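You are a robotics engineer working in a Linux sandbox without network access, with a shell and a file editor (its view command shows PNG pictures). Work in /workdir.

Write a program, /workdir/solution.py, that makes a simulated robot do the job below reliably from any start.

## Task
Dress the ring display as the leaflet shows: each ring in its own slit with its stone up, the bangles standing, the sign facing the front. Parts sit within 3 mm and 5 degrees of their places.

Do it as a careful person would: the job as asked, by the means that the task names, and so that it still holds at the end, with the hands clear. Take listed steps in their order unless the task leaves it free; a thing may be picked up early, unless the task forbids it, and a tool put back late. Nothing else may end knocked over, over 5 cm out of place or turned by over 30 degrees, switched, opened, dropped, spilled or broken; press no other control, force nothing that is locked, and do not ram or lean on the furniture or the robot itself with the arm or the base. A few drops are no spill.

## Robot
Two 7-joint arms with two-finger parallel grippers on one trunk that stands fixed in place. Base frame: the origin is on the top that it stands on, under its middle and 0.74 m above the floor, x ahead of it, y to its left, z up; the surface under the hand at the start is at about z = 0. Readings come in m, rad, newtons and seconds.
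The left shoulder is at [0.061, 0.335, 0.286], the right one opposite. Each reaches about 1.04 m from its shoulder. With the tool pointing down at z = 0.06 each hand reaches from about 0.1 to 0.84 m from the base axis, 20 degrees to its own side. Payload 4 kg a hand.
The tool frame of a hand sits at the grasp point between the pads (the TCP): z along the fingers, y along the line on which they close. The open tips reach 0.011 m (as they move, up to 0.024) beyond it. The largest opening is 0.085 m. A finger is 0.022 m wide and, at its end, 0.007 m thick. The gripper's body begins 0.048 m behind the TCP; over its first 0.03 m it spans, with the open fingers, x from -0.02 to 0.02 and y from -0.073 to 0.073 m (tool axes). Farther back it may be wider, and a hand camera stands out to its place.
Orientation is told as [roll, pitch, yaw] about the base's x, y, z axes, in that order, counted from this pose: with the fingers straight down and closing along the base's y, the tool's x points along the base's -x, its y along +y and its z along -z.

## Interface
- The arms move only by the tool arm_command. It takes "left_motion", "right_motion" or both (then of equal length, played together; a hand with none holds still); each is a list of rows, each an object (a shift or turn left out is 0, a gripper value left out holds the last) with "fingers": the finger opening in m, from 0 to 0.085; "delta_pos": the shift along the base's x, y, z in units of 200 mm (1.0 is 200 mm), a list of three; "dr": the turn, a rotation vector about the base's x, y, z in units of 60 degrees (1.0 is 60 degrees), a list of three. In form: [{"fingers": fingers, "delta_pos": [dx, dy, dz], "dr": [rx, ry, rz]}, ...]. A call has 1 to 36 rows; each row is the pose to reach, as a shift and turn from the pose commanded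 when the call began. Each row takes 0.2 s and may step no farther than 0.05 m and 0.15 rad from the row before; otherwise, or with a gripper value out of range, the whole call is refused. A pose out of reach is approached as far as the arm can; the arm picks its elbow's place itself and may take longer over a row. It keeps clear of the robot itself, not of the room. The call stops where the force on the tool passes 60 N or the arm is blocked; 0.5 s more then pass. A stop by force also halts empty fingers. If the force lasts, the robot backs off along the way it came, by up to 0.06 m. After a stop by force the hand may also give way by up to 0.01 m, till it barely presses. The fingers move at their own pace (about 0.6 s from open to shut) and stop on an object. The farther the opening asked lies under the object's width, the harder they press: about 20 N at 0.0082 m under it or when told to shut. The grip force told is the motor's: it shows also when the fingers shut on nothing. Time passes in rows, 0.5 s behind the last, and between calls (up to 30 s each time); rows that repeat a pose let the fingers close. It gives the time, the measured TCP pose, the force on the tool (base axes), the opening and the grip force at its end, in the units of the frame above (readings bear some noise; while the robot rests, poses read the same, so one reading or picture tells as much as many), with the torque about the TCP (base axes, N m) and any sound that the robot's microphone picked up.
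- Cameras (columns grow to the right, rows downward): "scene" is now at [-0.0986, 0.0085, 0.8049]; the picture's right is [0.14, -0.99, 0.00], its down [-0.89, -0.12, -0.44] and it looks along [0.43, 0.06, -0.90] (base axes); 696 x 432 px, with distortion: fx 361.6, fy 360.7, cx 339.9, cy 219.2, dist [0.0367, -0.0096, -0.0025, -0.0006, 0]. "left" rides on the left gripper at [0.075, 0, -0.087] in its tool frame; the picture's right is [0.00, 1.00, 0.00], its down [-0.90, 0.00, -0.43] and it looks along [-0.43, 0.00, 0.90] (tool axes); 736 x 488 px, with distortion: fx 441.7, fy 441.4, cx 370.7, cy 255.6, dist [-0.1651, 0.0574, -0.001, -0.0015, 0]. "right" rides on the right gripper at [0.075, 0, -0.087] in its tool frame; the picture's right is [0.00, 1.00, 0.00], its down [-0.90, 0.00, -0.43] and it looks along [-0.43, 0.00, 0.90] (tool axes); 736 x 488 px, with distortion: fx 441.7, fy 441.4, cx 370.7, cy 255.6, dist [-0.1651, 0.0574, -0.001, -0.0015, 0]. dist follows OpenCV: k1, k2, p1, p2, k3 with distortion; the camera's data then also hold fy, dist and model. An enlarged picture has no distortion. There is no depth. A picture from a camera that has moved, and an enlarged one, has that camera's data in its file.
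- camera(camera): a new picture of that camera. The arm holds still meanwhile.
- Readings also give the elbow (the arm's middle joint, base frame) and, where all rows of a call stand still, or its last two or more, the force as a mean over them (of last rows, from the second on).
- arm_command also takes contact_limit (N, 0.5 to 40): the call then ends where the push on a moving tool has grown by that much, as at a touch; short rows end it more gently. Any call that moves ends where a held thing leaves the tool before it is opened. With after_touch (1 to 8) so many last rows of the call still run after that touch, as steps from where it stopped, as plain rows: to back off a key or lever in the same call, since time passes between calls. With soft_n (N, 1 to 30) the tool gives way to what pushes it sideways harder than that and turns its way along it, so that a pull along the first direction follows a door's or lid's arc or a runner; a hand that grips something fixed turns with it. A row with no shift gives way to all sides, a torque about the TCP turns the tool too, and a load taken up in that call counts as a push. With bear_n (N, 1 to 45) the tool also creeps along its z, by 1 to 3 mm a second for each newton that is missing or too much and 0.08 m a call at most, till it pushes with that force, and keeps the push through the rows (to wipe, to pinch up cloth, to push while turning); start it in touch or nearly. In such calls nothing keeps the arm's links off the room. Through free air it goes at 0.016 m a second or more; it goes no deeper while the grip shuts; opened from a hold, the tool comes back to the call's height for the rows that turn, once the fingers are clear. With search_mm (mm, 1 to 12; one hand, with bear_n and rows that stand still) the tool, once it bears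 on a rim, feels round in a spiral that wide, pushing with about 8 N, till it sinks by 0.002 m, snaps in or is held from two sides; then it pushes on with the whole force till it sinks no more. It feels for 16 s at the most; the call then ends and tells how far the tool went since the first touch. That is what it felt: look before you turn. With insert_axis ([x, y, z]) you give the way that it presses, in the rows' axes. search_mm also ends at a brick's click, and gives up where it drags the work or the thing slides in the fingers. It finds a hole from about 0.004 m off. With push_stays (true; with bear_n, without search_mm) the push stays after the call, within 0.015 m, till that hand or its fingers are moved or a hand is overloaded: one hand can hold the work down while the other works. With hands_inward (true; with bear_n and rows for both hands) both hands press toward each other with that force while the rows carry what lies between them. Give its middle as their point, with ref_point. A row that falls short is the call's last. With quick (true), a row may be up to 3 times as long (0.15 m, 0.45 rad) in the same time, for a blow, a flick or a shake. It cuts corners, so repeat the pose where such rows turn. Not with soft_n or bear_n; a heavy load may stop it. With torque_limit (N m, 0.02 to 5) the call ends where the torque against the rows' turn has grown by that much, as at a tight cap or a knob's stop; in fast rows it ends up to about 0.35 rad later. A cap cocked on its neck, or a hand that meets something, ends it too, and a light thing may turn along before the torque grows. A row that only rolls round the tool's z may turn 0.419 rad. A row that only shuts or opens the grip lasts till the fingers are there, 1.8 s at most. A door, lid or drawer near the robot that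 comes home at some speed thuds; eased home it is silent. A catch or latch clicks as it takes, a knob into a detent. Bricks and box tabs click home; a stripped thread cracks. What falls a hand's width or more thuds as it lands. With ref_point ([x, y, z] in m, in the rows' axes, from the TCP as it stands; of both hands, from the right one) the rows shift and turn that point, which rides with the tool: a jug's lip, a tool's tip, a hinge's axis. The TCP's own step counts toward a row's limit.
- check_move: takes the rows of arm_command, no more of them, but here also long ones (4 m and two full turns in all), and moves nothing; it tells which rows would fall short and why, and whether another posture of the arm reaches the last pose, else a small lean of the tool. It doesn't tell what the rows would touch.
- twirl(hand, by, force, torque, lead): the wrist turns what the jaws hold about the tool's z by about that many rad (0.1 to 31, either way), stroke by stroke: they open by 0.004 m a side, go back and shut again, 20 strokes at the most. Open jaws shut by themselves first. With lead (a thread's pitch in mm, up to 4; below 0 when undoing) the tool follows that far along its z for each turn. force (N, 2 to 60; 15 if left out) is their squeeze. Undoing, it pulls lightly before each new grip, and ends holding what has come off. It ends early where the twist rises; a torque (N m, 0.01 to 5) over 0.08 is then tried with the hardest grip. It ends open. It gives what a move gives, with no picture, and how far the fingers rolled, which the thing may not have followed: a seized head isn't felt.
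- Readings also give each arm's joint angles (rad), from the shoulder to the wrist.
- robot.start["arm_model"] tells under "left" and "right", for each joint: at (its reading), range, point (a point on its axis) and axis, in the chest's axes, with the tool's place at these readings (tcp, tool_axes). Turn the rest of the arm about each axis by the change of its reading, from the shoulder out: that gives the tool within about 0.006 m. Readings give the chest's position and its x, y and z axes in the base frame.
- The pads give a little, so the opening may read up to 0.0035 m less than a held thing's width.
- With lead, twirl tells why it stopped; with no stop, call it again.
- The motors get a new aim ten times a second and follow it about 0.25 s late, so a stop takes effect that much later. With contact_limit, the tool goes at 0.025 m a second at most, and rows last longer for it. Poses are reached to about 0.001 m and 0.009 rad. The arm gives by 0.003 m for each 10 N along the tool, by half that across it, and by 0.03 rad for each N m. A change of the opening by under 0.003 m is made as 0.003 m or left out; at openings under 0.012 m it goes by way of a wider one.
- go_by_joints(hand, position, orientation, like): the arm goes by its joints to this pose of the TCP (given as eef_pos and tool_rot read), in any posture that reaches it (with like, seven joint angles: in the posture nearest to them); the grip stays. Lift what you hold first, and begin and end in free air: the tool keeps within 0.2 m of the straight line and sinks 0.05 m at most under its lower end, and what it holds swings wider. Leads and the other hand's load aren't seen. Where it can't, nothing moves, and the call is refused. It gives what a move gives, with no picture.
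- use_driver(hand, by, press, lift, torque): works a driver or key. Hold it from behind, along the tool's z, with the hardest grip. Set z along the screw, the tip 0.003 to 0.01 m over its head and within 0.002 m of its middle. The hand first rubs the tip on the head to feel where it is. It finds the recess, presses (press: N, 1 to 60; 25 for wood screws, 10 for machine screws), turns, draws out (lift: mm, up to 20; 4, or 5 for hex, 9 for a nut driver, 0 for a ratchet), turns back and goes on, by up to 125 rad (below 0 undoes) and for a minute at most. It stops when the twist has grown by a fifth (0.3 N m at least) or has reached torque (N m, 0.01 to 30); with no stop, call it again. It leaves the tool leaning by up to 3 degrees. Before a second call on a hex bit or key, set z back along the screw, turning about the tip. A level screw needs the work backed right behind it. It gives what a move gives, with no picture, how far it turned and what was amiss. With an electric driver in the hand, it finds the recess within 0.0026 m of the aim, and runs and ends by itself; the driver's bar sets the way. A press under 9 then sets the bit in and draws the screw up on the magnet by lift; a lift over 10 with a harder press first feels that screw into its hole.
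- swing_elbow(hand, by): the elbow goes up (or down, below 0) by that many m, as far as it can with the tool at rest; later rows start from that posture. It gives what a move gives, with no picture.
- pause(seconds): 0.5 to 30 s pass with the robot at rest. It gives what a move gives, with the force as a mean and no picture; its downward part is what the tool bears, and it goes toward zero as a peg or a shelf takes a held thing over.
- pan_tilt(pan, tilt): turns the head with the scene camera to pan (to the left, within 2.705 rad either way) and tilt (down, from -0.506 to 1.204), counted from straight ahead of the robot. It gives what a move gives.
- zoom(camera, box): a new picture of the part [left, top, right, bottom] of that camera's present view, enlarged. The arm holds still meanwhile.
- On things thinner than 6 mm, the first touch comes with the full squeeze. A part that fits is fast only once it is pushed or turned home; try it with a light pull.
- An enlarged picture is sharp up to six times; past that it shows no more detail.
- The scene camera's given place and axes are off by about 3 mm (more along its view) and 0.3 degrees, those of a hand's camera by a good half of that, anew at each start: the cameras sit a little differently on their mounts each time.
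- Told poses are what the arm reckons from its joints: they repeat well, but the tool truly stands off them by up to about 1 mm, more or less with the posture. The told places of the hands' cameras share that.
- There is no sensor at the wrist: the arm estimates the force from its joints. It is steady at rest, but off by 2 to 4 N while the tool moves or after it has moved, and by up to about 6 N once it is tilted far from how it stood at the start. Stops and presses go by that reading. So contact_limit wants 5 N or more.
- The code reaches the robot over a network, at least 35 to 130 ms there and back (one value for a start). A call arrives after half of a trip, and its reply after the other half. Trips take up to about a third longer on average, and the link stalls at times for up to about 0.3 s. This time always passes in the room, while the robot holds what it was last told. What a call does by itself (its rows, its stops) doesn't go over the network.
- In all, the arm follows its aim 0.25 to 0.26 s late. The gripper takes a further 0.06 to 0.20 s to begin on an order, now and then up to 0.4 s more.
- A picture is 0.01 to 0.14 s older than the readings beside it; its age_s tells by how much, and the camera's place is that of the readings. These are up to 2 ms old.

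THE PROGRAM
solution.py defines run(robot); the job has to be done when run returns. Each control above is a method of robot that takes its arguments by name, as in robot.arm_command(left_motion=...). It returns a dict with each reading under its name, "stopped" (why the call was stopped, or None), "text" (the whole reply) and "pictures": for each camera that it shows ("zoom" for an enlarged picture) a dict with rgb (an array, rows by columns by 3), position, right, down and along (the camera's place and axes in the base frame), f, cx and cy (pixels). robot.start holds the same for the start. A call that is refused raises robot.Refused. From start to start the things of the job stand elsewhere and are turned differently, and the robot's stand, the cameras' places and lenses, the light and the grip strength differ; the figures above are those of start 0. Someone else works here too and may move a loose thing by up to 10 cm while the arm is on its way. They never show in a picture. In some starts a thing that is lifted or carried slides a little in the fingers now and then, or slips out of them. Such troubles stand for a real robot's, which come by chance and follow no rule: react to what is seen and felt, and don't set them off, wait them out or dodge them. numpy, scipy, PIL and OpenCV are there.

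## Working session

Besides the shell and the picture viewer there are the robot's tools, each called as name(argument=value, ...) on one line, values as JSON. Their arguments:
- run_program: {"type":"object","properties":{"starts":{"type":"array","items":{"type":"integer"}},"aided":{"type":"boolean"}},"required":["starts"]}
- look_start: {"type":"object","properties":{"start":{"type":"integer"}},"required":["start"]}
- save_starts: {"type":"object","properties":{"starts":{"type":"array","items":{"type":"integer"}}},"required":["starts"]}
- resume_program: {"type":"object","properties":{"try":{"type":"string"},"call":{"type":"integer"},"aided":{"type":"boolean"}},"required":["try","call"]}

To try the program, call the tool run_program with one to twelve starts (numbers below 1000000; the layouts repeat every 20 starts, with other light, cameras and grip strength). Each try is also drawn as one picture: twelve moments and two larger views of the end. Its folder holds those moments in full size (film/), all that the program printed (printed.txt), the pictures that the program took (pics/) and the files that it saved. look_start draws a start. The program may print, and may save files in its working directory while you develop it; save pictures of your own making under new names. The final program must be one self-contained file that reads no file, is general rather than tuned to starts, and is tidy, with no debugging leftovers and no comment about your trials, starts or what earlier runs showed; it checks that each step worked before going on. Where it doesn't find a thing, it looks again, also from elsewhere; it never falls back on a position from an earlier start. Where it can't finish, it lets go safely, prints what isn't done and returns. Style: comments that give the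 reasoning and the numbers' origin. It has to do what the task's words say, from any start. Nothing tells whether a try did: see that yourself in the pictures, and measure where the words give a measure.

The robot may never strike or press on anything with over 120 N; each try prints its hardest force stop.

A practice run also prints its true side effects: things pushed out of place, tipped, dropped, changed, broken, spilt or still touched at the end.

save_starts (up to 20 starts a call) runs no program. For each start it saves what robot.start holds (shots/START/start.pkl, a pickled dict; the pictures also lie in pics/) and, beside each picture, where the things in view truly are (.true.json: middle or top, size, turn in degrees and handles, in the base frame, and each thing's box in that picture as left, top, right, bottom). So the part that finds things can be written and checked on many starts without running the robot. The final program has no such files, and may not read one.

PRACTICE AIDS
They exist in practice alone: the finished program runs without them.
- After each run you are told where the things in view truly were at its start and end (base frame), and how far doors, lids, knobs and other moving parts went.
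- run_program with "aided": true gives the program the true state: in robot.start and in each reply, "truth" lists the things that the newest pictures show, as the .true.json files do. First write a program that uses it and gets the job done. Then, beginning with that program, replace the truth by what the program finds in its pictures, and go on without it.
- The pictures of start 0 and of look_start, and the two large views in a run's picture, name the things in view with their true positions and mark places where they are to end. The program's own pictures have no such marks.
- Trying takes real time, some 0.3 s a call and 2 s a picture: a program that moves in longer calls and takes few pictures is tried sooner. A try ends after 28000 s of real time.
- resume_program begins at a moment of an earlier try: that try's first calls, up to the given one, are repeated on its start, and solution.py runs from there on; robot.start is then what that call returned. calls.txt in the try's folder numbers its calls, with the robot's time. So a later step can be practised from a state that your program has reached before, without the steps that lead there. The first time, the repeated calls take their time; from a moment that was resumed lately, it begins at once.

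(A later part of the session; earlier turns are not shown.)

```bash
cd /workdir; cat src/60_* src/70_*
```

```text
# ---------------------------------------------------------------- parts and their places

@dataclass(eq=False)
class Grip:
    tool: np.ndarray        # the tool's pose in the part's frame, with the fingers shut on it
    width: float
    cost: float = 0
    sole: np.ndarray = None     # for a part that lies flat: where the fingertips meet the ground, in the tool frame

    @property
    def flat(self):
        return self.sole is not None

    def turned(self, turn, about=np.zeros(3), cost=0):
        return replace(self, tool=pose(about, turn) @ pose(-about) @ self.tool, cost=self.cost + cost)


def pinches(point, closing, down, width, depth, cost=0, leans=(0,)):
    """Grips at a point, with the camera on either side. The fingers reach `depth` past the
    point; where they lean about the closing line, their leading corner does."""
    grips = []
    for lean, side in itertools.product(np.array(leans) * DEG, (1, -1)):
        tool = pose(point)
        tool[:3, :3] = np.column_stack([side * np.cross(closing, down), side * closing, down])
        inset = (depth - 11 * abs(np.sin(lean))) / np.cos(lean)
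        grips.append(Grip(tool @ pose(turn=lean * Y) @ pose((inset - tip(width)) * Z), width, cost))
    return grips


def flat_pinches(point, closing, down, width, cost=0):
    """Grips with the fingertips on the ground. Where the hand leans, they stand on a rounded corner."""
    soles = {lean: pose((-6.5 * np.sign(lean), 0, tip(width) - 4.5), -lean * DEG * Y) @ pose(4.5 * Z)
             for lean in (0, -15, 15, -30, 30)}
    return [Grip(grip.tool @ soles[0] @ inv(sole), width, cost + abs(lean) / 5, sole)
            for lean, sole in soles.items() for grip in pinches(point, closing, down, width, 0)]


def all_round(grips, count):
    """The grips repeated about the part's x."""
    return [grip.turned(angle * X) for angle in np.linspace(0, 2 * np.pi, count, endpoint=False) for grip in grips]


def stances(turns, count, height, span=2 * np.pi):
    """Each of the turns at `count` headings."""
    headings = pose(height * Z, np.linspace(0, span, count, endpoint=False)[:, None] * Z)
    return (headings[:, None] @ pose(turn=turns).reshape(-1, 4, 4)).reshape(-1, 4, 4)


@dataclass(eq=False)
class Kind:
    shape: Shape
    grips: list
    stances: np.ndarray     # how it may be found lying about
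    rests: np.ndarray       # how it lies at rest, on ground at z = 0
    least: float            # the least quality of a true fit
    play: tuple = (0.8, 0.8, 0.15, 0.15, 0.15, 1)     # mm and degrees by which it varies in its seat
    rolls: tuple = (0,)     # degrees by which it may have rolled over in its seat
    askew: float = 0.7      # degrees by which it may lean against the faces of the fingers
    blur: float = 5         # px for the search: about a tenth of its size
    homes: list = field(default_factory=list)       # its slots in the holders, on the stand
    sunk: float = 0         # how deep it stands in these
    turns: np.ndarray = field(default_factory=lambda: pose(turn=[0 * Z, np.pi * Z]))    # that leave it alike


LEANS = (-36, -24, -12, 0, 12, 24, 36)


def box_kind(shape, least, grips):
    """Such parts lie level, or tilted across the board's edge."""
    half = -shape.bounds[0, 2]
    grips = grips + [grip.turned(np.pi * Z) for grip in grips if grip.cost]
    return Kind(shape, grips, stances(np.array([-13, 0, 13])[:, None] * DEG * X, 30, half + 7, np.pi),
                stances(0 * Z, 4, half, np.pi), least)


def ring_kind(shape, head, width, tips):
    """A ring goes into its slit held by the head; the fingertips must end above the band's
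    shoulders. Held near the camera's side of the fingers, it shows most of its band."""
    def on_head(closing, pivot, leans, cost):
        return [replace(grip, tool=grip.tool @ pose(aside * X)).turned(
                    lean * DEG * closing, pivot * Z, cost + abs(aside + 5) / 4 + abs(lean) / 12)
                for grip in pinches(tips * Z, closing, -Z, width, 0) for lean in leans for aside in (-5, 0, 7)]

    # Across the band's plane the fingers cannot meet the shoulders, however far they lean.
    heads = on_head(Y, tips, LEANS, 0) + on_head(X, head, range(-84, 85, 12), 5)
    # The head is round, so in a tight corner the fingers may also take it askew.
    grips = [grip.turned((roll * DEG, 0, yaw * DEG), head * Z, abs(roll) / 2 + abs(yaw) / 3)
             for grip in heads for roll in (0, -10, 10, -20, 20) for yaw in (0, -25, 25)]
    # A lying ring rests on its head and the far side of its band. It is taken across the band, which
    # leaves the head free for the other hand; else end to end or by the head, to lay it in the open.
    slope = (width / 2 - 1.8) / (head + 10.3)
    lying = pose((1.55 + 10.3 * slope) * Z, (np.pi / 2 - slope) * Y)
    ahead, _, up = lying[:3, :3]
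    flats = [grip.turned(angle * DEG * up, middle, abs(angle) / 15)
             for middle, offset, closing, span, cost, angles in (
                 (0 * Z, -5 * ahead, Y, 20.6, 0, (0, -20, 20, -40, 40)),
                 *[(3.2 * ahead, aside * Y, ahead, 27, 3 + abs(aside) / 4, (0, -15, 15)) for aside in (-6, 0, 6)],
                 (head * Z, 7 * ahead, Y, width, 4, (0, -25, 25)))
             for grip in flat_pinches(middle + offset, closing, -up, span, cost) for angle in angles]
    grips += flats + [grip.turned(np.pi * Z) for grip in flats]
    tilts = np.array([80, 55, 30])[:, None] * DEG * Y
    return Kind(shape, grips, np.vstack([stances(tilts, 24, 13), stances(0 * Z, 8, 25, np.pi)]),
                stances(0 * Z, 8, 0) @ lying, 0.22, (0.3, 0.3, 0.25, 8, 2, 1.5), (0, -22, 22, -46, 46, -70, 70),
                4, 1.8, [holder + (x, 0, 1.5) for holder in RING_HOLDERS for x in HOLDER_SLITS], 9)


FRAMES = box_kind(FRAME, 0.42,
                  [grip for x in (0, 15, 30) for grip in pinches((x, 0, 9.1), Y, -Z, 44.7, 10, x / 12, LEANS)]
                  + [grip for x in (0, 25) for grip in pinches((x, 21.3, 9.1), Y, -Z, 2.1, 10, 6 + x / 12, LEANS)]
                  + pinches((47.85, 0, 9.1), X, -Z, 2.1, 10, 7, LEANS[1:-1]))
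PADS = box_kind(PAD, 0.52, [grip for x in (0, 15, 30) for grip in pinches((x, 0, 9), Y, -Z, 39, 7, x / 10, LEANS)])
BLOCKS = box_kind(BLOCK, 0.5,
                  [grip for x in (0, 12, 22) for grip in pinches((x, 0, 13), Y, -Z, 58, 14, x / 8, LEANS)]
                  + [grip for y in (0, 15) for grip in pinches((0, y, 13), X, -Z, 70, 14, 1 + y / 8, LEANS)])
RINGS, PEARL_RINGS = ring_kind(RING, 13.3, 12.4, 10.1), ring_kind(PEARL_RING, 13.9, 10, 10.6)
BANGLES = Kind(BANGLE,
               all_round(pinches(30.7 * Z, X, -Z, 6, 14), 24)
               + all_round([grip for down in (X, -X) for grip in flat_pinches(-4 * Z, Y, down, 61.4)
                            + flat_pinches(-29.7 * Z, Z, down, 2, 3)], 12),
               np.vstack([stances(np.pi / 2 * Y, 1, 10), stances([72 * DEG * Y, 55 * DEG * Y, 0 * Y], 12, 22)]),
               stances(np.pi / 2 * Y, 1, 3), 0.35, (0.4, 0.4, 0.3, 1, 2, 1.5), blur=3,
               homes=[BANGLE_HOLDER + (x, 0, 20.3) for x in HOLDER_SLOTS], sunk=13,
               turns=(pose(turn=[0 * Z, np.pi * Z])[:, None]
                      @ pose(turn=np.arange(0, 360, 12)[:, None] * DEG * X)).reshape(-1, 4, 4))
FACE_UP_OR_DOWN = [np.pi / 2 * Y, -np.pi / 2 * Y]
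SIGNS = Kind(SIGN,
             [grip for y in (-15, 0, 15) for grip in pinches((0, y, 37.5), X, -Z, 3, 18, abs(y) / 8, LEANS[1:-1])]
             + [grip for down in (X, -X) for grip in flat_pinches(-5 * Z, Y, down, 70)
                + flat_pinches(0 * Z, Z, down, 75, 3)],
             stances(FACE_UP_OR_DOWN + [72 * DEG * Y, -72 * DEG * Y], 36, 12), stances(FACE_UP_OR_DOWN, 8, 1.5),
             0.42, (0.4, 0.6, 0.2, 0.2, 3, 0.5), blur=3, homes=[SIGN_HOLDER + (0, 0, 22.5)], sunk=10,
             turns=np.eye(4)[None])

# Red, green and blue of the stones and the other parts, as shares of those of the deck's top.
COLOURS = {"orange": (0.93, 0.59, 0.33), "red": (0.84, 0.35, 0.39), "pink": (0.91, 0.53, 0.78),
           "pearl": (1.11, 1.2, 1.44), "black": (0.38, 0.33, 0.36), "purple": (0.63, 0.4, 0.99),
           "green": (0.39, 0.72, 0.5), "blue": (0.38, 0.44, 0.96),
           "gold": (0.87, 0.79, 0.66), "silver": (0.83, 0.82, 0.86),
           "frame": (0.78, 0.82, 0.92), "pad": (0.79, 0.81, 0.89), "block": (0.97, 0.9, 1.01), "sign": (0.9, 0.85, 0.96)}


@dataclass(eq=False)
class Thing:
    name: str
    shape: Shape
    pose: np.ndarray = None     # None while it is not known

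    def solids(self):
        return placed_boxes(self.pose, self.shape.solids)


@dataclass(eq=False)
class Place:
    host: Thing
    offset: np.ndarray          # the part's pose in the host's frame
    depth: float = 0            # how far it goes in below the rim
    drop: float = 0             # how far above its seat the fingers have to let it go
    cost: float = 0

    @property
    def pose(self):
        return self.host.pose @ self.offset


class Part(Thing):
    def __init__(self, name, kind, place):
        super().__init__(name, kind.shape)
        self.kind, self.place = kind, place
        self.colour, self.sort = COLOURS[name.split()[0]], name.split()[-1]
        self.done = False       # whether a hand's camera has seen it sit in its place
        self.tries = 0          # how often it has been taken up, or has given trouble
        self.daring = 0         # mm of the room round the hand that are given up, for want of any better grip
        self.last = None        # where it was before it was lost
        self.missed = []        # where a hand's camera has looked for it in vain

    def match(self, view, at):
        return match(view, self.shape, at, self.colour)

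    def plausible(self, found, view):
        """Whether a fit is of this part rather than of clutter. Without its colour, it takes a clearer outline."""
        least = self.kind.least * (1 if self.match(view, found.pose) > 0.25 else 1.35)
        return found.quality > least and found.coverage > 0.15 and found.variety > 0.15

    def lose(self):
        if self.pose is not None:
            self.last, self.pose, self.done = self.pose, None, False

    def alike(self, at):
        """That one of the poses which look the same as `at` that is nearest to its own."""
        poses = at @ self.kind.turns
        nearest = poses[apart(poses, self.pose)[1].argmin()]
        if self.kind is BANGLES:
            nearest = nearest @ pose(turn=rotvec(inv(nearest) @ self.pose) * X)
        return nearest

    def seated(self, seat):
        """The poses in which it may stand in a seat."""
        return (seat if self.pose is None else self.alike(seat)) @ pose(turn=np.outer(self.kind.rolls, DEG * X))

    def settle(self, at):
        """Take up a measured pose. The part is done if that is within the task's 3 mm and 5 degrees
        of its place, less the cameras' error. A ring rests rolled by up to 4.3 degrees, so tilt has
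        little margin."""
        self.pose, self.done = at, False
        if self.place.host.pose is not None:
            seat = self.alike(self.place.pose)
            shift, turn = (at - seat)[:3, 3], rotvec(at @ inv(seat))
            self.done = (norm(shift) < 2.6 and abs(shift[2]) < 1.5 and abs(turn[2]) < 3 * DEG
                         and norm(turn[:2]) < min(4.1 + 0.2 * self.tries, 5.2) * DEG)
            if self.done:
                # Whichever way round it went in, its slots count from the front.
                self.pose = at @ inv(seat) @ self.place.pose


def leaflet_steps(stand):
    """The parts with their places, in the leaflet's order. Its rows run from front to back."""
    frames = [Part("frame", FRAMES, Place(stand, pose((*recess.mean(0)[:2], 4.5)), 5)) for recess in FRAME_RECESSES]
    pads = [Part("pad", PADS, Place(frame, pose(3.5 * Z), 14.6, 4.5)) for frame in frames]
    rows = ("orange", "red", "pink", "pearl"), ("black", "purple", "green", "blue")
    rings = [Part(stone + " ring", PEARL_RINGS if stone == "pearl" else RINGS, Place(pad, pose((x, 0, 10)), 9.3, 0.8))
             for pad, row in zip(pads, rows) for stone, x in zip(row, SLITS)]
    block = Part("block", BLOCKS, Place(stand, pose((*BLOCK_RECESS.mean(0)[:2], 8)), 5))
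    bangles = [Part(metal + " bangle", BANGLES, Place(block, pose((x, 0, 31.3)), 12.4))
               for metal, x in zip(("gold", "silver"), BANGLE_SLOTS)]
    sign = Part("sign", SIGNS, Place(stand, pose(SOCKET + 38.5 * Z), 10))
    return frames + pads + rings + [block] + bangles + [sign]


# ---------------------------------------------------------------- what is on the table

WORK_AREA = (40, -640, 560, 580)
# The table top, the arms' pedestals and the head's mast.
FIXED = [box((-200, 900), 900, (-50, 0)), box((-70, 35), 40, (0, 900))] + [
    part + (60, y, 0) for y in (-330, 330) for part in (box(48, 24, (0, 345)), box(36, 36, (0, 345)), box(24, 48, (0, 345)))]


class Table:
    def __init__(self, robot):
        self.robot = robot
        self.stand, self.leaflet, self.basket = Thing("stand", STAND), Thing("leaflet", LEAFLET), Thing("basket", BASKET)
        self.parts = leaflet_steps(self.stand)
        self.background = None      # the scene camera's first view, less the parts

    def things(self, without=None):
        return [thing for thing in [self.stand, self.leaflet, self.basket] + self.parts
                if thing.pose is not None and thing is not without]

    def near(self, point, without=None):
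        """The things that can hide some of a part at this point."""
        return [thing for thing in self.things(without) if norm(thing.pose[:3, 3] - point) < thing.shape.radius + 90]

    def obstacles(self, without=None):
        if self.stand.pose is None:
            # Before the first look: nothing stands over 120 high but the leaflet at the back.
            room = placed_boxes(np.eye(4), np.array([box((0, 900), 900, (0, 120)), box((400, 900), 450, (0, 270))]))
        else:
            # The table stands in a corner, with walls to the left and behind.
            room = placed_boxes(self.stand.pose, np.array([box(900, (640, 900), 900), box((430, 900), 900, 900)]))
        return np.vstack([placed_boxes(np.eye(4), np.array(FIXED)), room]
                         + [thing.solids() for thing in self.things(without)])

    def clutter(self, without):
        """The obstacles that stand above the felt."""
        solids = self.obstacles(without)
        return solids[solids[:, 0, 2] > DECK_TOP + FELT]

    def zoom(self, wide, points):
        pixels = wide.project(points) - BORDER
        size = np.array(wide.usable.shape[::-1]) - 2 * BORDER
        corner_box = [*np.clip(pixels.min(0), 0, size - 20), *np.clip(pixels.max(0), 20, size)]
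        return View.of(self.robot.zoom(camera="scene", box=[int(edge) for edge in corner_box])["pictures"]["zoom"])

    def survey(self):
        """Look over the table with the scene camera: check what is known, find what is not."""
        self.robot.pan_tilt(pan=0., tilt=1.2)
        wide = View.of(self.robot.camera(camera="scene")["pictures"]["scene"])
        xs, ys = np.linspace(*WORK_AREA[::2], 3), np.linspace(*WORK_AREA[1::2], 5)
        tiles = [self.zoom(wide, corners(box((x0 - 12, x1 + 12), (y0 - 12, y1 + 12), (20, 20))))
                 for x0, x1 in zip(xs, xs[1:]) for y0, y1 in zip(ys, ys[1:])]
        view = overhead(tiles, WORK_AREA, 20, 0.7)
        guesses = sweep(DECK, view, pose(DECK_TOP * Z, np.arange(-45, 46, 5)[:, None] * DEG * Z), 8)[:3]
        guesses += [self.stand.pose] * (self.stand.pose is not None)
        known = [part for part in self.parts if part.pose is not None]
        found = fit(STAND, [view], guesses, 5, DEG, known) if guesses else None
        if found is None or found.quality < 0.45:
            raise Trouble("the deck is not to be seen")
        if self.stand.pose is None:
            # The camera judges distance worst, but the stand is known to lie flat on the table.
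            self.stand.pose = pose(view.at_height(view.project(found.pose[None, :3, 3])[0], np.array(DECK_TOP)),
                                   rotvec(found.pose) * Z)
        correction = self.stand.pose @ inv(found.pose)
        if self.leaflet.pose is None:
            behind = self.zoom(wide, apply(self.stand.pose, corners(box((150, 360), 330, (-20, 260)))))
            behind.camera, wide.camera = correction @ behind.camera, correction @ wide.camera
            self.find_neighbours(behind, wide)
        view.camera = correction @ view.camera
        view = overhead([view], WORK_AREA, 20, 0.7)
        view.white = self.deck_colour(view)
        self.blank_neighbours(view)
        for part in self.parts:
            # A host is mostly hidden by what sits in it, but is vouched for by that too.
            if part.pose is not None and not any(other.done and other.place.host is part for other in self.parts):
                self.confirm(part, view)
        self.search(view, self.background)
        if self.background is None:
            self.background = unexplained(view, [part for part in self.parts if part.pose is not None])

    def confirm(self, part, view):
        """A part that seems to have moved needs a closer look; one that is gone, a search."""
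        evidence, found = self.weigh(part, view, part.pose, turn=5 * DEG)
        moved = norm(apply(found.pose - part.pose, part.shape.tinted), axis=1).mean()
        if found.coverage > 0.25 and (evidence == -np.inf or moved > 2.5):
            part.lose()

    def find_neighbours(self, behind, wide):
        """The leaflet leans back by 30 degrees behind the board; the basket is to its right."""
        def spread(xs, ys, z):
            return self.stand.pose @ np.array([pose((x, y, z - DECK_TOP), turn * DEG * Z)
                                               for x in xs for y in ys for turn in (-6, 0, 6)])

        guesses = spread(range(170, 261, 30), range(-150, 151, 30), 2) @ pose(turn=29 * DEG * Y)
        self.leaflet.pose = fit(LEAFLET, [behind], guesses, (20, 20, 2), (0.01, 0.02, 0.07)).pose
        guesses = spread(range(95, 216, 30), range(-560, -469, 30), 0)
        self.basket.pose = fit(BASKET, [wide], guesses, (20, 20, 2), (0.005, 0.005, 0.07)).pose

    def blank_neighbours(self, view):
        view.blank(apply(self.leaflet.pose, corners(box(0, 212, (-2, 303)))))
        view.blank(apply(self.basket.pose, corners(box(136, 111, (0, 90)))))

    def deck_colour(self, view):
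        """The median colour of the deck's rim, which no part covers."""
        pixels = view.project(apply(self.stand.pose, rim(box(69, 116, 0), 5)[:, :3]))
        return np.median(lookup(view.rgb, pixels[view.shows(pixels)]), axis=0)

    def weigh(self, part, view, guess, shift=0.8, turn=2 * DEG, tries=12, strict=True):
        """Fit a part near a guess, and tell how much speaks for its being there."""
        found = fit(part.shape, [view], guess, shift, turn, self.near(guess[:3, 3], part), tries)
        if strict and not part.plausible(found, view):
            return -np.inf, found
        # It is likelier where it was last, unless a hand's camera has missed it there.
        doubt = 0.15 * sum(norm(found.pose[:3, 3] - at) < 12 for at in part.missed)
        doubt -= 0.13 * (part.last is not None and apart(part.last, found.pose)[0] < 6)
        return found.score * min(found.variety / 0.3, 1) + TINT * part.match(view, found.pose) - doubt, found

    def vacant(self, part, at):
        """Whether a part at this pose would be clear of the other parts, slots aside."""
        others = [other for other in self.parts if other.pose is not None and other is not part]
        hosts = [other for other in others if other.shape is part.place.host.shape
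                 and norm(at[:2, 3] - other.pose[:2, 3]) < other.shape.radius]
        solids = [other.solids() for other in others if other not in hosts]
        return not solids or clearance(placed_boxes(at[None], part.shape.solids), np.vstack(solids), 1)[0] > -2

    def ready(self, part):
        """Whether the part's place is there and free."""
        host = part.place.host
        return (host is self.stand or host.done) and self.vacant(part, part.place.pose)

    def seats(self, part):
        """The free places, in the holders and on the deck, that are made for such a part."""
        places = [Place(self.stand, pose(home), part.kind.sunk, part.place.drop) for home in part.kind.homes]
        places += [other.place for other in self.parts
                   if other.sort == part.sort and other.place.host.pose is not None]
        return [place for place in places if self.vacant(part, place.pose)]

    def search(self, view, background=None):
        """Look for the lost parts in an overhead view: upright in the slots first, then anywhere."""
        def take_best(tries, least):
            evidence, found = max(tries, key=lambda one: one[0], default=(-np.inf, None))
            if evidence > least:
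                part.pose = found.pose

        def in_seats():
            return [guess for seat in self.seats(part) for guess in part.seated(seat.pose)]

        for part in self.parts:
            if part.pose is None and part.kind.homes:
                take_best([self.weigh(part, view, guess, turn=5 * DEG) for guess in in_seats()[::len(part.kind.rolls)]
                           if part.match(view, guess) > 0.4], 0.2)
        fresh = view if background is None else view.keeping(~steady(view, background))
        for part in self.parts:
            if part.pose is None:
                rest = unexplained(fresh, [thing for thing in [self.stand] + self.parts if thing.pose is not None])
                hints = sweep(part.shape, rest, part.kind.stances, part.kind.blur, part.colour)[:12]
                rough = [self.weigh(part, rest, self.rested(part, hint, view.eye), (3, 3, 1.5), 6 * DEG, strict=False)
                         for hint in hints]
                # A closer try at the first hint and at the best two of the rough fits.
                rough = rough[:1] + sorted(rough[1:], key=lambda one: -one[0])[:2]
                tries = [self.weigh(part, rest, self.rested(part, found.pose, view.eye), (3, 3, 1.5), 8 * DEG, 60)
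                         for _, found in rough]
                tries += [self.weigh(part, view if part.match(view, guess) > 0.4 else rest, guess, turn=5 * DEG)
                          for guess in in_seats()]
                take_best([one for one in tries if self.vacant(part, one[1].pose)], 0.15)

    def ground(self, point, without):
        """The height of whatever is under a point."""
        drop = point[2]
        for thing in self.near(point, without):
            enter, leave = ray_spans(apply(inv(thing.pose), point[None]), -thing.pose[None, 2, :3], thing.shape.solids)
            drop = enter[(leave > enter) & (leave > 0)].min(initial=drop)
        return point[2] - drop

    def lying(self, part, at):
        """The pose nearest to `at` in which the part would lie at rest on the ground."""
        rests = (part.kind.rests[:, None] @ part.kind.turns).reshape(-1, 4, 4)
        ups = rests[:, 2, :3] @ at[:3, :3].T
        rest = ups[:, 2].argmax()
        height = self.ground(at[:3, 3] + 3 * Z, part) + rests[rest, 2, 3]
        return nudged(at, (height - at[2, 3]) * Z, swing(ups[rest], Z))

    def suited(self, part, grip):
        """The grip for the part as it lies now: a flat one stands square on the ground."""
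        if not grip.flat:
            return grip
        sole = part.pose @ grip.tool @ grip.sole
        if angle_between(sole[:3, 2], -Z) > 40 * DEG:
            return replace(grip, cost=np.inf)
        fingers = apply(sole, np.outer((1, -1), (0, grip.width / 2 + 4, 0)))
        height = max(part.pose[2, 3] - 9, *[self.ground(finger + 4 * Z, part) + 0.5 for finger in fingers])
        sole = nudged(sole, (height - sole[2, 3]) * Z, swing(sole[:3, 2], -Z))
        cost = grip.cost if height < part.pose[2, 3] + 1 else np.inf
        return replace(grip, tool=inv(part.pose) @ sole @ inv(grip.sole), cost=cost)

    def rested(self, part, guess, eye):
        """The guess moved along the line of sight until the part rests on something."""
        way = unit(guess[:3, 3] - eye)
        poses = nudged(guess, np.arange(25, -60, -1)[:, None] * way)
        free = clearance(placed_boxes(poses, part.shape.solids), self.obstacles(part), 1) > -1.5
        return poses[free.argmax()] if free.any() else guess
```

```bash
cd /workdir; cat src/80_*; cat dev/hook.py; cat dev/ev.sh
```

```text
# ---------------------------------------------------------------- choosing grips

DETOUR = 14     # the cost of having to take a part twice; a plain grip and put cost about 3


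@dataclass
class Plan:
    """How an arm takes a part and where it brings it: to a place, or to the other hand's grip."""
    arm: Arm
    grip: Grip
    goal: np.ndarray        # the part's pose there
    cost: float
    place: Place = None
    next_grip: Grip = None


def hand_room(tools, gap, obstacles):
    """The room round a hand at these poses. It is taken 2 mm back, since it may well end
    near the ground, but not near a wall."""
    return clearance(placed_boxes(tools @ pose(-2 * Z), hand_boxes(gap)), obstacles, 5)


def opening(tool, width, obstacles):
    """As wide an opening round a part as its neighbours allow."""
    gaps = [min(width + 2 * spare, OPEN) for spare in (6, 5, 4, 3, 2)]
    rooms = [hand_room(tool[None], gap, obstacles)[0] for gap in gaps]
    return next(gap for gap, room in zip(gaps, rooms) if room > min(2.5, rooms[-1] - 0.4))


class Planner:
    def __init__(self, table, arms):
        self.table, self.arms = table, arms

    def rate(self, part, poses, grips, steepest=45 * DEG):
        """The cost of each arm's holding the part at each pose by each grip; inf where it cannot."""
        tools = (poses[:, None] @ np.array([grip.tool for grip in grips])).reshape(-1, 4, 4)
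        widths = np.tile([grip.width for grip in grips], len(poses))
        lean = angle_between(tools[:, :3, 2], -Z)
        costs = np.full((len(self.arms), len(tools)), np.inf)
        upright = lean < steepest
        if upright.any():
            costs[:, upright] = [arm.effort(tools[upright]) + (lean[upright] / (15 * DEG)) ** 2 for arm in self.arms]
        obstacles, possible = self.table.obstacles(part), np.isfinite(costs).any(0)
        for width in set(widths[possible]):
            which = possible & (widths == width)
            room = hand_room(tools[which], width + 4, obstacles)
            costs[:, which] += np.where(room > 1 - part.daring, 1.5 * (5 - room), np.inf)
        return costs.reshape(len(self.arms), len(poses), len(grips))

    def plan(self, part):
        """The best way on for a part: to its place, else to the other hand, else to a refuge, else None."""
        holding = [arm.load is part for arm in self.arms]
        if any(holding):
            arm = self.arms[holding.index(True)]
            grips, taking = [Grip(inv(arm.hold), arm.gap)], np.where(holding, 0, np.inf)[:, None]
        else:
            grips = [self.table.suited(part, grip) for grip in part.kind.grips]
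            # An arm that is at work goes on, unless the other does clearly better.
            taking = (self.rate(part, part.pose[None], grips)[:, 0] + [grip.cost for grip in grips]
                      + [[2 * arm.parked] for arm in self.arms])
            best = np.argsort(taking.min(0))[:min(np.isfinite(taking).any(0).sum(), 80)]
            grips, taking = [grips[index] for index in best], taking[:, best]
        if not grips:
            return None
        plans = [self.direct(part, grips, taking, [part.place])] if self.table.ready(part) else []
        if plans and plans[0] and plans[0].cost < DETOUR:
            return plans[0]
        if plans:
            plans.append(self.handover(part, grips, taking))
        plans.append(self.direct(part, grips, taking, self.refuges(part)))
        return min(filter(None, plans), key=lambda plan: plan.cost, default=None)

    def direct(self, part, grips, taking, places):
        if not places:
            return None
        turns = part.kind.turns
        goals = np.vstack([nudged(place.pose, place.drop * Z) @ turns for place in places])
        costs = self.rate(part, goals, grips) + taking[:, None]
        costs += np.repeat([place.cost for place in places], len(turns))[:, None]
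        # A bangle keeps the side up that it came with, if that is easy.
        costs += np.minimum(angle_between(goals[:, :3, 2], Z) / (4 * DEG), 3)[:, None]
        if np.isinf(costs).all():
            return None
        arm, goal, grip = np.unravel_index(costs.argmin(), costs.shape)
        return Plan(self.arms[arm], grips[grip], goals[goal], costs.min(), places[goal // len(turns)])

    def handover(self, part, grips, taking):
        seconds = [grip for grip in part.kind.grips if not grip.flat and grip.cost < 8]
        goals = nudged(part.place.pose, part.place.drop * Z) @ part.kind.turns
        putting = self.rate(part, goals, seconds).min(1) + [grip.cost for grip in seconds]
        ways = [np.array([grip.tool[:3, 2] for grip in some]) for some in (grips, seconds)]
        # The hands meet in a V of about a right angle.
        spread = (angle_between(ways[0][:, None], ways[1]) - np.pi / 2) / (30 * DEG)
        costs = taking[:, :, None] + putting[::-1, None] + np.where(abs(spread) < 1, 2 * spread ** 2, np.inf)
        for rank in np.argsort(costs, axis=None)[:min(np.isfinite(costs).sum(), 300)]:
            giver, first, second = np.unravel_index(rank, costs.shape)
            meeting = self.meeting(part, giver, grips[first], seconds[second])
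            if meeting is not None:
                return Plan(self.arms[giver], grips[first], meeting, costs.flat[rank] + DETOUR, None, seconds[second])
        return None

    def meeting(self, part, giver, first, second):
        """A pose in the air at which one hand can take the part from the other, or None.
        The hands form a V, each leaning toward its own side."""
        ways = first.tool[:3, 2], second.tool[:3, 2]
        hands = [placed_boxes(grip.tool, hand_boxes(grip.width + 9)) for grip in (first, second)]
        if clearance(hands[0][None], hands[1], 5)[0] < 2.5:
            return None
        up, left = -unit(ways[0] + ways[1]), unit(ways[1] - ways[0]) * np.sign(self.arms[giver].shoulder[1])
        level = np.eye(4)
        level[:3, :3] = [np.cross(left, up), left, up]
        poses = np.array([pose((x, y, z), turn * DEG * Z) @ level for x in (260, 310, 360) for y in (-70, 0, 70)
                          for z in (90, 120, 160, 200) for turn in (-25, 0, 25)])
        costs = self.rate(part, poses, [first, second], 65 * DEG)
        costs = costs[giver, :, 0] + costs[1 - giver, :, 1] + poses[:, 2, 3] / 40
        # Both hands need room to come and go.
        obstacles = self.table.obstacles(part)
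        for grip in (first, second):
            costs[clearance(placed_boxes(poses @ grip.tool, hand_boxes(OPEN)), obstacles, 20) < 15] = np.inf
        return poses[costs.argmin()] if np.isfinite(costs).any() else None

    def open_spots(self, part):
        """The points on the felt that have most room round them."""
        spots = apply(self.table.stand.pose, grid(range(-50, 101, 25), range(-300, 301, 25), [FELT]))
        room = clearance(placed_boxes(pose(spots + 3 * Z), box(1, 1, 1)[None]), self.table.clutter(part), 110)
        room -= 0.03 * norm(spots[:, :2] - HUB, axis=1)
        return spots[np.argsort(-room)[:3]]

    def refuges(self, part):
        """Where a part can wait: in a free slot of its holder, or lying in the open on the felt."""
        stand = self.table.stand
        slots = [replace(seat, cost=DETOUR) for seat in self.table.seats(part)
                 if seat.host is stand and part.kind.homes and seat is not part.place]
        spots = [inv(stand.pose) @ pose(spot) @ rest for spot in self.open_spots(part) for rest in part.kind.rests]
        return slots + [Place(stand, spot, cost=2 * DETOUR) for spot in spots if self.table.vacant(part, stand.pose @ spot)]


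# ---- development only
import pickle as _pk, time as _tm, traceback as _tb
_EV = []
class _Rec:
    def __init__(s, robot): s._r = robot; s.start = robot.start; s.Refused = robot.Refused; s.t = 0; s.n = 0; s.truth = None; s.f = open('log.pkls', 'wb'); s.add(('start', {}, robot.start))
    def add(s, x): _pk.dump(x, s.f); s.n += 1
    def __getattr__(s, name):
        def call(**kw):
            try: r = getattr(s._r, name)(**kw)
            except s.Refused as e:
                s.add((name, kw, 'REFUSED ' + str(e))); _note('REFUSED', name, e); raise
            if name == 'camera': s.truth = r.get('truth')
            q = dict(r); s.t = r.get('time', s.t)
            q['pictures'] = {k: dict(p, rgb=cv2.imencode('.png', p['rgb'])[1]) for k, p in (r.get('pictures') or {}).items() if name in ('camera', 'zoom')}
            s.add((name, kw, q))
            if name == 'swing_elbow': _note('  swing', r['text'][:0], r[kw['hand'] + '_elbow'])
            if name == 'check_move' and 'fall short' in r['text']: _note('  check:', r['text'][:260].replace('\n', ' '))
            return r
        return call
def _sh(T): return 'None' if T is None else '(%.1f %.1f %.1f|%.1f %.1f %.1f)' % (*T[:3, 3], *Rotation.from_matrix(T[:3, :3]).as_euler('xyz', True))
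def _note(*a): _EV.append('%4d %6.1f ' % (_REC.n - 1 + _BASE, _REC.t) + ' '.join(map(str, a))); open('events.txt', 'a').write(_EV[-1] + '\n')
def _wrap(cls, name, after=None, before=None):
    f = getattr(cls, name)
    def g(self, *a, **k):
        b = before(self, *a, **k) if before else None
        if isinstance(b, str): _note(b)
        try: r = f(self, *a, **k)
        except Trouble as e:
            if not hasattr(e, 'told'): e.told = 1; _note('TROUBLE', e)
            raise
        if after:
            try: m = after(self, r, b, *a, **k)
            except Exception as e: m = 'HOOK ' + name + ' ' + repr(e)
            if m: _note(m)
        return r
    setattr(cls, name, g)
_fit = fit; _FITS = []
def fit(shape, views, guesses, *a, **k):
    r = _fit(shape, views, guesses, *a, **k); _FITS.append(r); return r
_q = lambda i=-1: 'q%.2f c%.2f s%.2f' % (_FITS[i].quality, _FITS[i].coverage, _FITS[i].score)
def _rel(part):
    if part.pose is None or part.place.host.pose is None: return ''
    d = inv(part.alike(part.place.pose)) @ part.pose
    return 'off ' + _sh(d) if norm(d[:3, 3]) < 30 else ''
def _tr(p):
    tr = _REC.truth
    if not tr or p.pose is None: return ''
    tr = tr['things'] if isinstance(tr, dict) else tr
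    key = {'frame': 'frame', 'pad': 'ring pad', 'block': 'block', 'sign': 'sign'}.get(p.name, p.name.split()[0] + ' ')
    c = apply(p.pose, p.shape.bounds.mean(0)[None])[0]
    b = min([x for x in tr if key in x['name']] or [None], key=lambda x: x and norm(np.array(x['centre']) * 1000 - c))
    return 'T %s tilt %s' % ((np.array(b['centre']) * 1000).round().astype(int), b['tilt']) if b else 'T unseen'
_J = []
_wrap(Job, 'run', before=lambda s: _J.append(s))
_wrap(Planner, 'plan', after=lambda s, pl, b, p: 'NO PLAN ' + p.name if not pl else '%s %s %s %s w%.0f c%.1f C%.0f tool %s -> %s %s' % ('PUT' if pl.arm.load else 'TAKE', p.name, _sh(p.pose), pl.arm.side, pl.grip.width, pl.grip.cost, pl.cost, _sh(p.pose @ pl.grip.tool @ DOWN), _sh(pl.goal @ pl.grip.tool @ DOWN), ('HANDOVER ' + _sh(pl.goal @ pl.next_grip.tool @ DOWN) if pl.next_grip else '' if pl.place is p.place else 'REFUGE')))
_wrap(Job, 'anchor', after=lambda s, r, b, arm, *a: '  anchor %s %s %s bias %s' % (arm.side, r, _q(), arm.bias.round(1)))
def _mine(p, n=3):
    k = [f for f in _FITS[-n:] if f.pose is p.pose]
    F = _FITS[-n:] if n else []
    if len(F) > 3: F = [F[0], max(F[1:], key=lambda f: f.score + 9 * (norm(f.pose[:3, 3] - p.pose[:3, 3]) < 1e-6))]
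    return ' / '.join(('*' if norm(f.pose[:3, 3] - p.pose[:3, 3]) < 1e-6 else '') + 'q%.2f c%.2f s%.2f' % (f.quality, f.coverage, f.score) for f in F)
_wrap(Job, "see", before=lambda s, *a, **k: len(_FITS), after=lambda s, r, b, arm, p, vs, *a, **k: '  see %s %s %s m%.2f %s%s %s' % (p.name, _sh(p.pose), _mine(p, len(_FITS) - b), max(p.match(v, p.pose) for v in vs), 'DONE ' * int(p.done), _rel(p), _tr(p)))
_wrap(Job, 'see_host', before=lambda s, arm, h, v: h.pose, after=lambda s, r, b, arm, h, v: '  host d %s %s' % (_sh(inv(b) @ h.pose), _q()) if h is not s.table.stand else None)
_wrap(Job, 'see_load', before=lambda s, arm, v: (arm.hold, len(_FITS)), after=lambda s, r, b, arm, v: '  load d %s %s %s' % (_sh(inv(b[0]) @ arm.hold), _mine(arm.load, len(_FITS) - b[1]), _rel(arm.load)) + _tr(arm.load))
_wrap(Job, 'grasp', before=lambda s, arm, p, g, t: t, after=lambda s, r, b, arm, p, g, t: '  grasp gap %.1f err %s' % (arm.gap, _sh(inv(b) @ arm.pose)))
_wrap(Job, 'set_down', before=lambda s, a: 'SET DOWN'); _wrap(Job, 'search_from', after=lambda s, r, b, x, y: 'SEARCHED %.0f %.0f lost %s' % (x, y, [p.name for p in s.table.parts if p.pose is None]))
_wrap(Job, 'release', before=lambda s, arm: '  release %s F %s' % (_rel(arm.load), arm.force))
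_wrap(Arm, 'go_by_joints'); _wrap(Job, 'travel'); _wrap(Job, 'park'); _wrap(Job, 'put'); _wrap(Job, 'step')
_wrap(Arm, 'follow', after=lambda s, r, b, *a, **k: '  touch F %s %s' % (s.force, _rel(s.load) if s.load else '') if r else None)
_wrap(Arm, 'calibrate', after=lambda s, r, b, p: '  calibrate %s %s %s' % (s.side, _q(), s.mount[:3, 3].round(2)))
_wrap(Table, 'survey', before=lambda s: [p.pose for p in s.parts], after=lambda s, r, b: 'SURVEY ' + _sh(s.stand.pose) + ' ' + '; '.join('%s %s' % (p.name, _sh(p.pose)) for p, o in zip(s.parts, b) if p.pose is None or p.pose is not o))
_wrap(Part, 'lose', before=lambda s: '  lose %s %s' % (s.name, ' / '.join('q%.2f c%.2f v%.2f' % (f.quality, f.coverage, f.variety) for f in _FITS[-2:])))
_AF = 'bias mount parked hold failed aim shut_at white'.split()
_STATES = {}
def _save(J):
    import copy
    T = J.table
    _STATES[_REC.n - 1 + _BASE] = copy.deepcopy(dict(table={k: v for k, v in vars(T).items() if k in ()}, things=[{k: v for k, v in vars(t).items() if k in 'pose done last missed tries daring'.split()} for t in [T.stand, T.leaflet, T.basket] + T.parts],
        arms=[dict({k: v for k, v in vars(a).items() if k in _AF}, load=T.parts.index(a.load) if a.load else None) for a in J.arms]))
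def _restore(J, st):
    T = J.table; vars(T).update(st['table'])
    for t, d in zip([T.stand, T.leaflet, T.basket] + T.parts, st['things']): vars(t).update(d)
    for a, d in zip(J.arms, st['arms']):
        vars(a).update(d); a.load = None if d['load'] is None else T.parts[d['load']]; a.read(_REC.start)
_wrap(Job, 'step', before=lambda s, p: _save(s))
_RESUME, _BASE = globals().get('_RESUME'), globals().get('_BASE', 0)
if _RESUME and _RESUME != "none":
    import base64 as _b64
    Job.insist = (lambda f: lambda s, a, *r: True if (a.__name__ == 'calibrate' or not getattr(s, 'began', 0) and not setattr(s, 'began', 1)) else f(s, a, *r))(Job.insist)
    _wrap(Job, '__init__', after=lambda s, r, b, rb: _restore(s, _pk.loads(_b64.b64decode(_RESUME))))
_pr = print
def print(*a):
    if not str(a[0]).startswith('Trying'): _pr(*a)
def _limit(s, p):
    if _REC.t > globals().get('_TMAX', 1300): raise SystemError('time')
_wrap(Job, 'step', before=_limit)
_run = globals().get('experiment', run)
def run(robot):
    global _REC
    np.set_printoptions(precision=1, suppress=True, linewidth=200)
    _REC = _Rec(robot); t = _tm.time(); open('events.txt', 'w')
    if _RESUME:
        _REC.start = dict(robot.pause(seconds=0.5), pictures={k: robot.camera(camera=k)['pictures'][k] for k in ('left', 'right')}); _REC.f = open('log.pkls', 'wb'); _REC.n = 0; _REC.add(('start', {}, _REC.start)); globals()['_BASE'] += 3
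    try: _run(_REC)
    except Exception as e: _note(_tb.format_exc()); print('CRASH', repr(e))
    finally:
        _note('END real %.0f cpu %.0f' % (_tm.time() - t, _tm.process_time()))
        _REC.f.close(); _pk.dump((_BASE, _STATES), open('states.pkl', 'wb'))
#!/bin/bash
# ev.sh run from to : events without anchors
f=$(ls -d /workdir/runs/$1*|head -1)/events.txt
awk -v a=${2:-0} -v b=${3:-99999} '$1>=a && $1<=b' $f | grep -v -e '  anchor .* True' | cut -c1-${W:-200}
```

```bash
cd /workdir; sed -n 1,70p src/30_vis*; W=230 dev/ev.sh 025_start45 380 500
```

```text
# ---------------------------------------------------------------- vision

BLURS = (12, 8, 5, 3, 1.8, 1)   # px; a fit goes from coarse to fine
CLUTTER = 0.3                   # the edge support that a wrong pose gets by chance
BORDER = np.array([40, 20])     # px; straightening a barrel-shaped picture pushes its rim outward
TINT = 0.25                     # the right colour counts about as much as a clear outline


class View:
    """A picture as an ideal pinhole camera at a known pose would have taken it."""

    def __init__(self, rgb, usable, camera, focal, centre):
        self.rgb, self.usable, self.camera, self.focal = rgb, usable, camera, focal
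        self.centre = np.array(centre, float)
        self.white = None   # the colour that the deck's top has for this camera
        self.fields = {}

    @classmethod
    def of(cls, picture, camera=None):
        if camera is None:
            camera = told_camera(picture)
        rgb, focal = picture["rgb"], picture["f"]
        centre = np.array([picture["cx"], picture["cy"]])
        usable = np.full(rgb.shape[:2], 255, np.uint8)
        if "dist" in picture:
            lens = np.array([[focal, 0, centre[0]], [0, picture["fy"], centre[1]], [0, 0, 1]])
            centre = centre + BORDER
            ideal = np.array([[focal, 0, centre[0]], [0, focal, centre[1]], [0, 0, 1]])
            maps = cv2.initUndistortRectifyMap(lens, np.array(picture["dist"], float), None, ideal,
                                               tuple(rgb.shape[1::-1] + 2 * BORDER), cv2.CV_32FC1)
            rgb = cv2.remap(rgb, *maps, cv2.INTER_CUBIC, borderMode=cv2.BORDER_REPLICATE)
            usable = cv2.remap(usable, *maps, cv2.INTER_NEAREST)
        return cls(rgb, cv2.erode(usable, np.ones((5, 5)), borderValue=0), camera, focal, centre)

    @property
    def eye(self):
        return self.camera[:3, 3]

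    @property
    def lens(self):
        return np.array([[self.focal, 0, self.centre[0]], [0, self.focal, self.centre[1]], [0, 0, 1]])

    def pixels(self, local):
        """Where points in the camera's own frame show."""
        return local[..., :2] / np.maximum(local[..., 2:], 1) * self.focal + self.centre

    def project(self, points):
        return self.pixels(apply(inv(self.camera), points))

    def rays(self, pixels):
        flat = (pixels - self.centre) / self.focal
        return np.concatenate([flat, np.ones_like(flat[..., :1])], -1) @ self.camera[:3, :3].T

    def at_height(self, pixels, z):
        rays = self.rays(pixels)
        return self.eye + rays * (z - self.eye[2])[..., None] / np.minimum(rays[..., 2:], -0.05)

    def shows(self, pixels):
        return lookup(self.usable, pixels, cv2.INTER_NEAREST) > 0

    def blank(self, points, margin=3):
        """Leave out the part of the picture that a convex body covers."""
        local = apply(inv(self.camera), points)
        if local[:, 2].min() > 5:
            hull = cv2.convexHull(np.clip(self.pixels(local), -9999, 9999).astype(np.int32))
            cv2.fillConvexPoly(self.usable, hull, 0)
            cv2.polylines(self.usable, [hull], True, 0, 2 * margin)

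    @cached_property
    def edgels(self):
 381  489.7   release off (-0.0 0.5 1.2|0.1 0.0 0.1) F [1.4 1.  0.4]
 385  494.4   host d (-0.0 -0.0 0.0|0.0 -0.0 -0.1) q0.54 c0.71 s0.17
 385  494.4   see green ring (257.6 13.7 42.4|2.4 0.4 0.0) q0.56 c0.70 s0.18 / *q0.56 c0.68 s0.18 m0.44 DONE off (0.2 -0.1 0.1|2.5 0.3 0.2) T [263  15  46] tilt 2
 385  494.4 TAKE blue ring (185.4 -323.3 11.5|8.7 82.5 147.5) left w21 c0.0 C19 tool (189.2 -326.6 33.3|0.0 0.0 138.9) -> (360.0 88.2 173.1|-0.2 -41.3 -89.8) HANDOVER (360.1 43.4 182.7|1.0 41.3 -88.5)
 387  497.0   swing  [0.1988, 0.2061, 0.6629]
 392  504.6   see blue ring (185.3 -322.7 12.2|1.4 79.2 135.1) q0.51 c0.86 s0.18 / *q0.50 c0.88 s0.18 m0.03  T [ 190 -319   13] tilt 80
 396  507.3   lose blue ring q0.49 c1.73 v0.88 / q0.49 c1.73 v0.87
 396  507.3 TROUBLE the blue ring is not where it was
 410  519.8 SURVEY (262.1 -2.0 24.1|0.0 0.0 -0.3) blue ring (185.1 -322.8 12.4|7.6 83.6 146.2)
 410  519.8 TAKE blue ring (185.1 -322.8 12.4|7.6 83.6 146.2) left w21 c0.0 C21 tool (188.9 -326.1 33.3|0.0 0.0 138.7) -> (360.0 87.6 172.2|-0.1 -41.8 -89.8) HANDOVER (360.1 43.2 182.4|0.8 41.8 -88.9)
 416  536.7   see blue ring (185.4 -322.8 12.2|1.4 79.1 136.6) q0.49 c0.86 s0.16 / *q0.48 c0.88 s0.15 m0.03  T [ 190 -319   13] tilt 80
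 420  539.2   lose blue ring q0.50 c1.72 v0.84 / q0.49 c1.73 v0.82
 420  539.2 TROUBLE the blue ring is not where it was
 434  549.1 SURVEY (262.1 -2.0 24.1|0.0 0.0 -0.3) blue ring (184.9 -322.8 12.3|-0.2 85.6 136.9)
 434  549.1 TAKE blue ring (184.9 -322.8 12.3|-0.2 85.6 136.9) left w21 c0.0 C21 tool (188.6 -326.2 33.3|-0.0 0.0 137.1) -> (360.0 17.9 132.0|0.0 -42.8 -90.0) HANDOVER (360.0 -19.8 148.8|0.0 -42.8 90.0)
 440  566.8   lose blue ring q0.52 c0.86 v0.89 / q0.50 c0.88 v0.87
 440  566.8 TROUBLE the blue ring is not where it was
 453  576.4 SURVEY (262.1 -2.0 24.1|0.0 0.0 -0.3) blue ring None
 459  594.1 SEARCHED 185 -323 lost ['blue ring']
 464  603.9 SEARCHED 220 -270 lost ['blue ring']
 473  623.1 SEARCHED 220 -450 lost ['blue ring']
 478  632.0 SEARCHED 400 -270 lost ['blue ring']
 483  639.9 SEARCHED 220 -90 lost ['blue ring']
 488  648.9   anchor right False q0.43 c0.13 s0.01 bias [-6.9 -2.2 -0. ]
 488  648.9 SEARCHED 400 -450 lost ['blue ring']
 493  657.5 SEARCHED 400 -90 lost []
 493  657.5 NO PLAN blue ring
 493  657.5 TROUBLE no room for the fingers at the blue ring
 493  657.5 NO PLAN blue ring
 493  657.5 TROUBLE no room for the fingers at the blue ring
 493  657.5 NO PLAN blue ring
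 493  657.5 TROUBLE no room for the fingers at the blue ring
 493  657.5 NO PLAN blue ring
 493  657.5 TROUBLE no room for the fingers at the blue ring
 493  657.5 NO PLAN blue ring
 493  657.5 TROUBLE no room for the fingers at the blue ring
 493  657.5 NO PLAN blue ring
 493  657.5 TROUBLE no room for the fingers at the blue ring
 493  657.5 NO PLAN blue ring
 493  657.5 TROUBLE no room for the fingers at the blue ring
 493  657.5 NO PLAN blue ring
 493  657.5 TROUBLE no room for the fingers at the blue ring
 493  657.5 NO PLAN blue ring
 493  657.5 TROUBLE no room for the fingers at the blue ring
 493  657.5 TAKE block (361.6 -326.4 21.0|0.0 -0.0 68.6) right w58 c0.0 C2 tool (362.2 -324.9 41.4|-0.0 -12.0 -111.4) -> (249.4 -69.9 52.5|0.0 -12.0 179.7) 
 498  666.2   see block (362.0 -326.1 21.2|-0.1 -0.1 68.7) q0.70 c0.84 s0.34 / *q0.69 c0.85 s0.33 m0.96  T [ 369 -324   22] tilt 0
```

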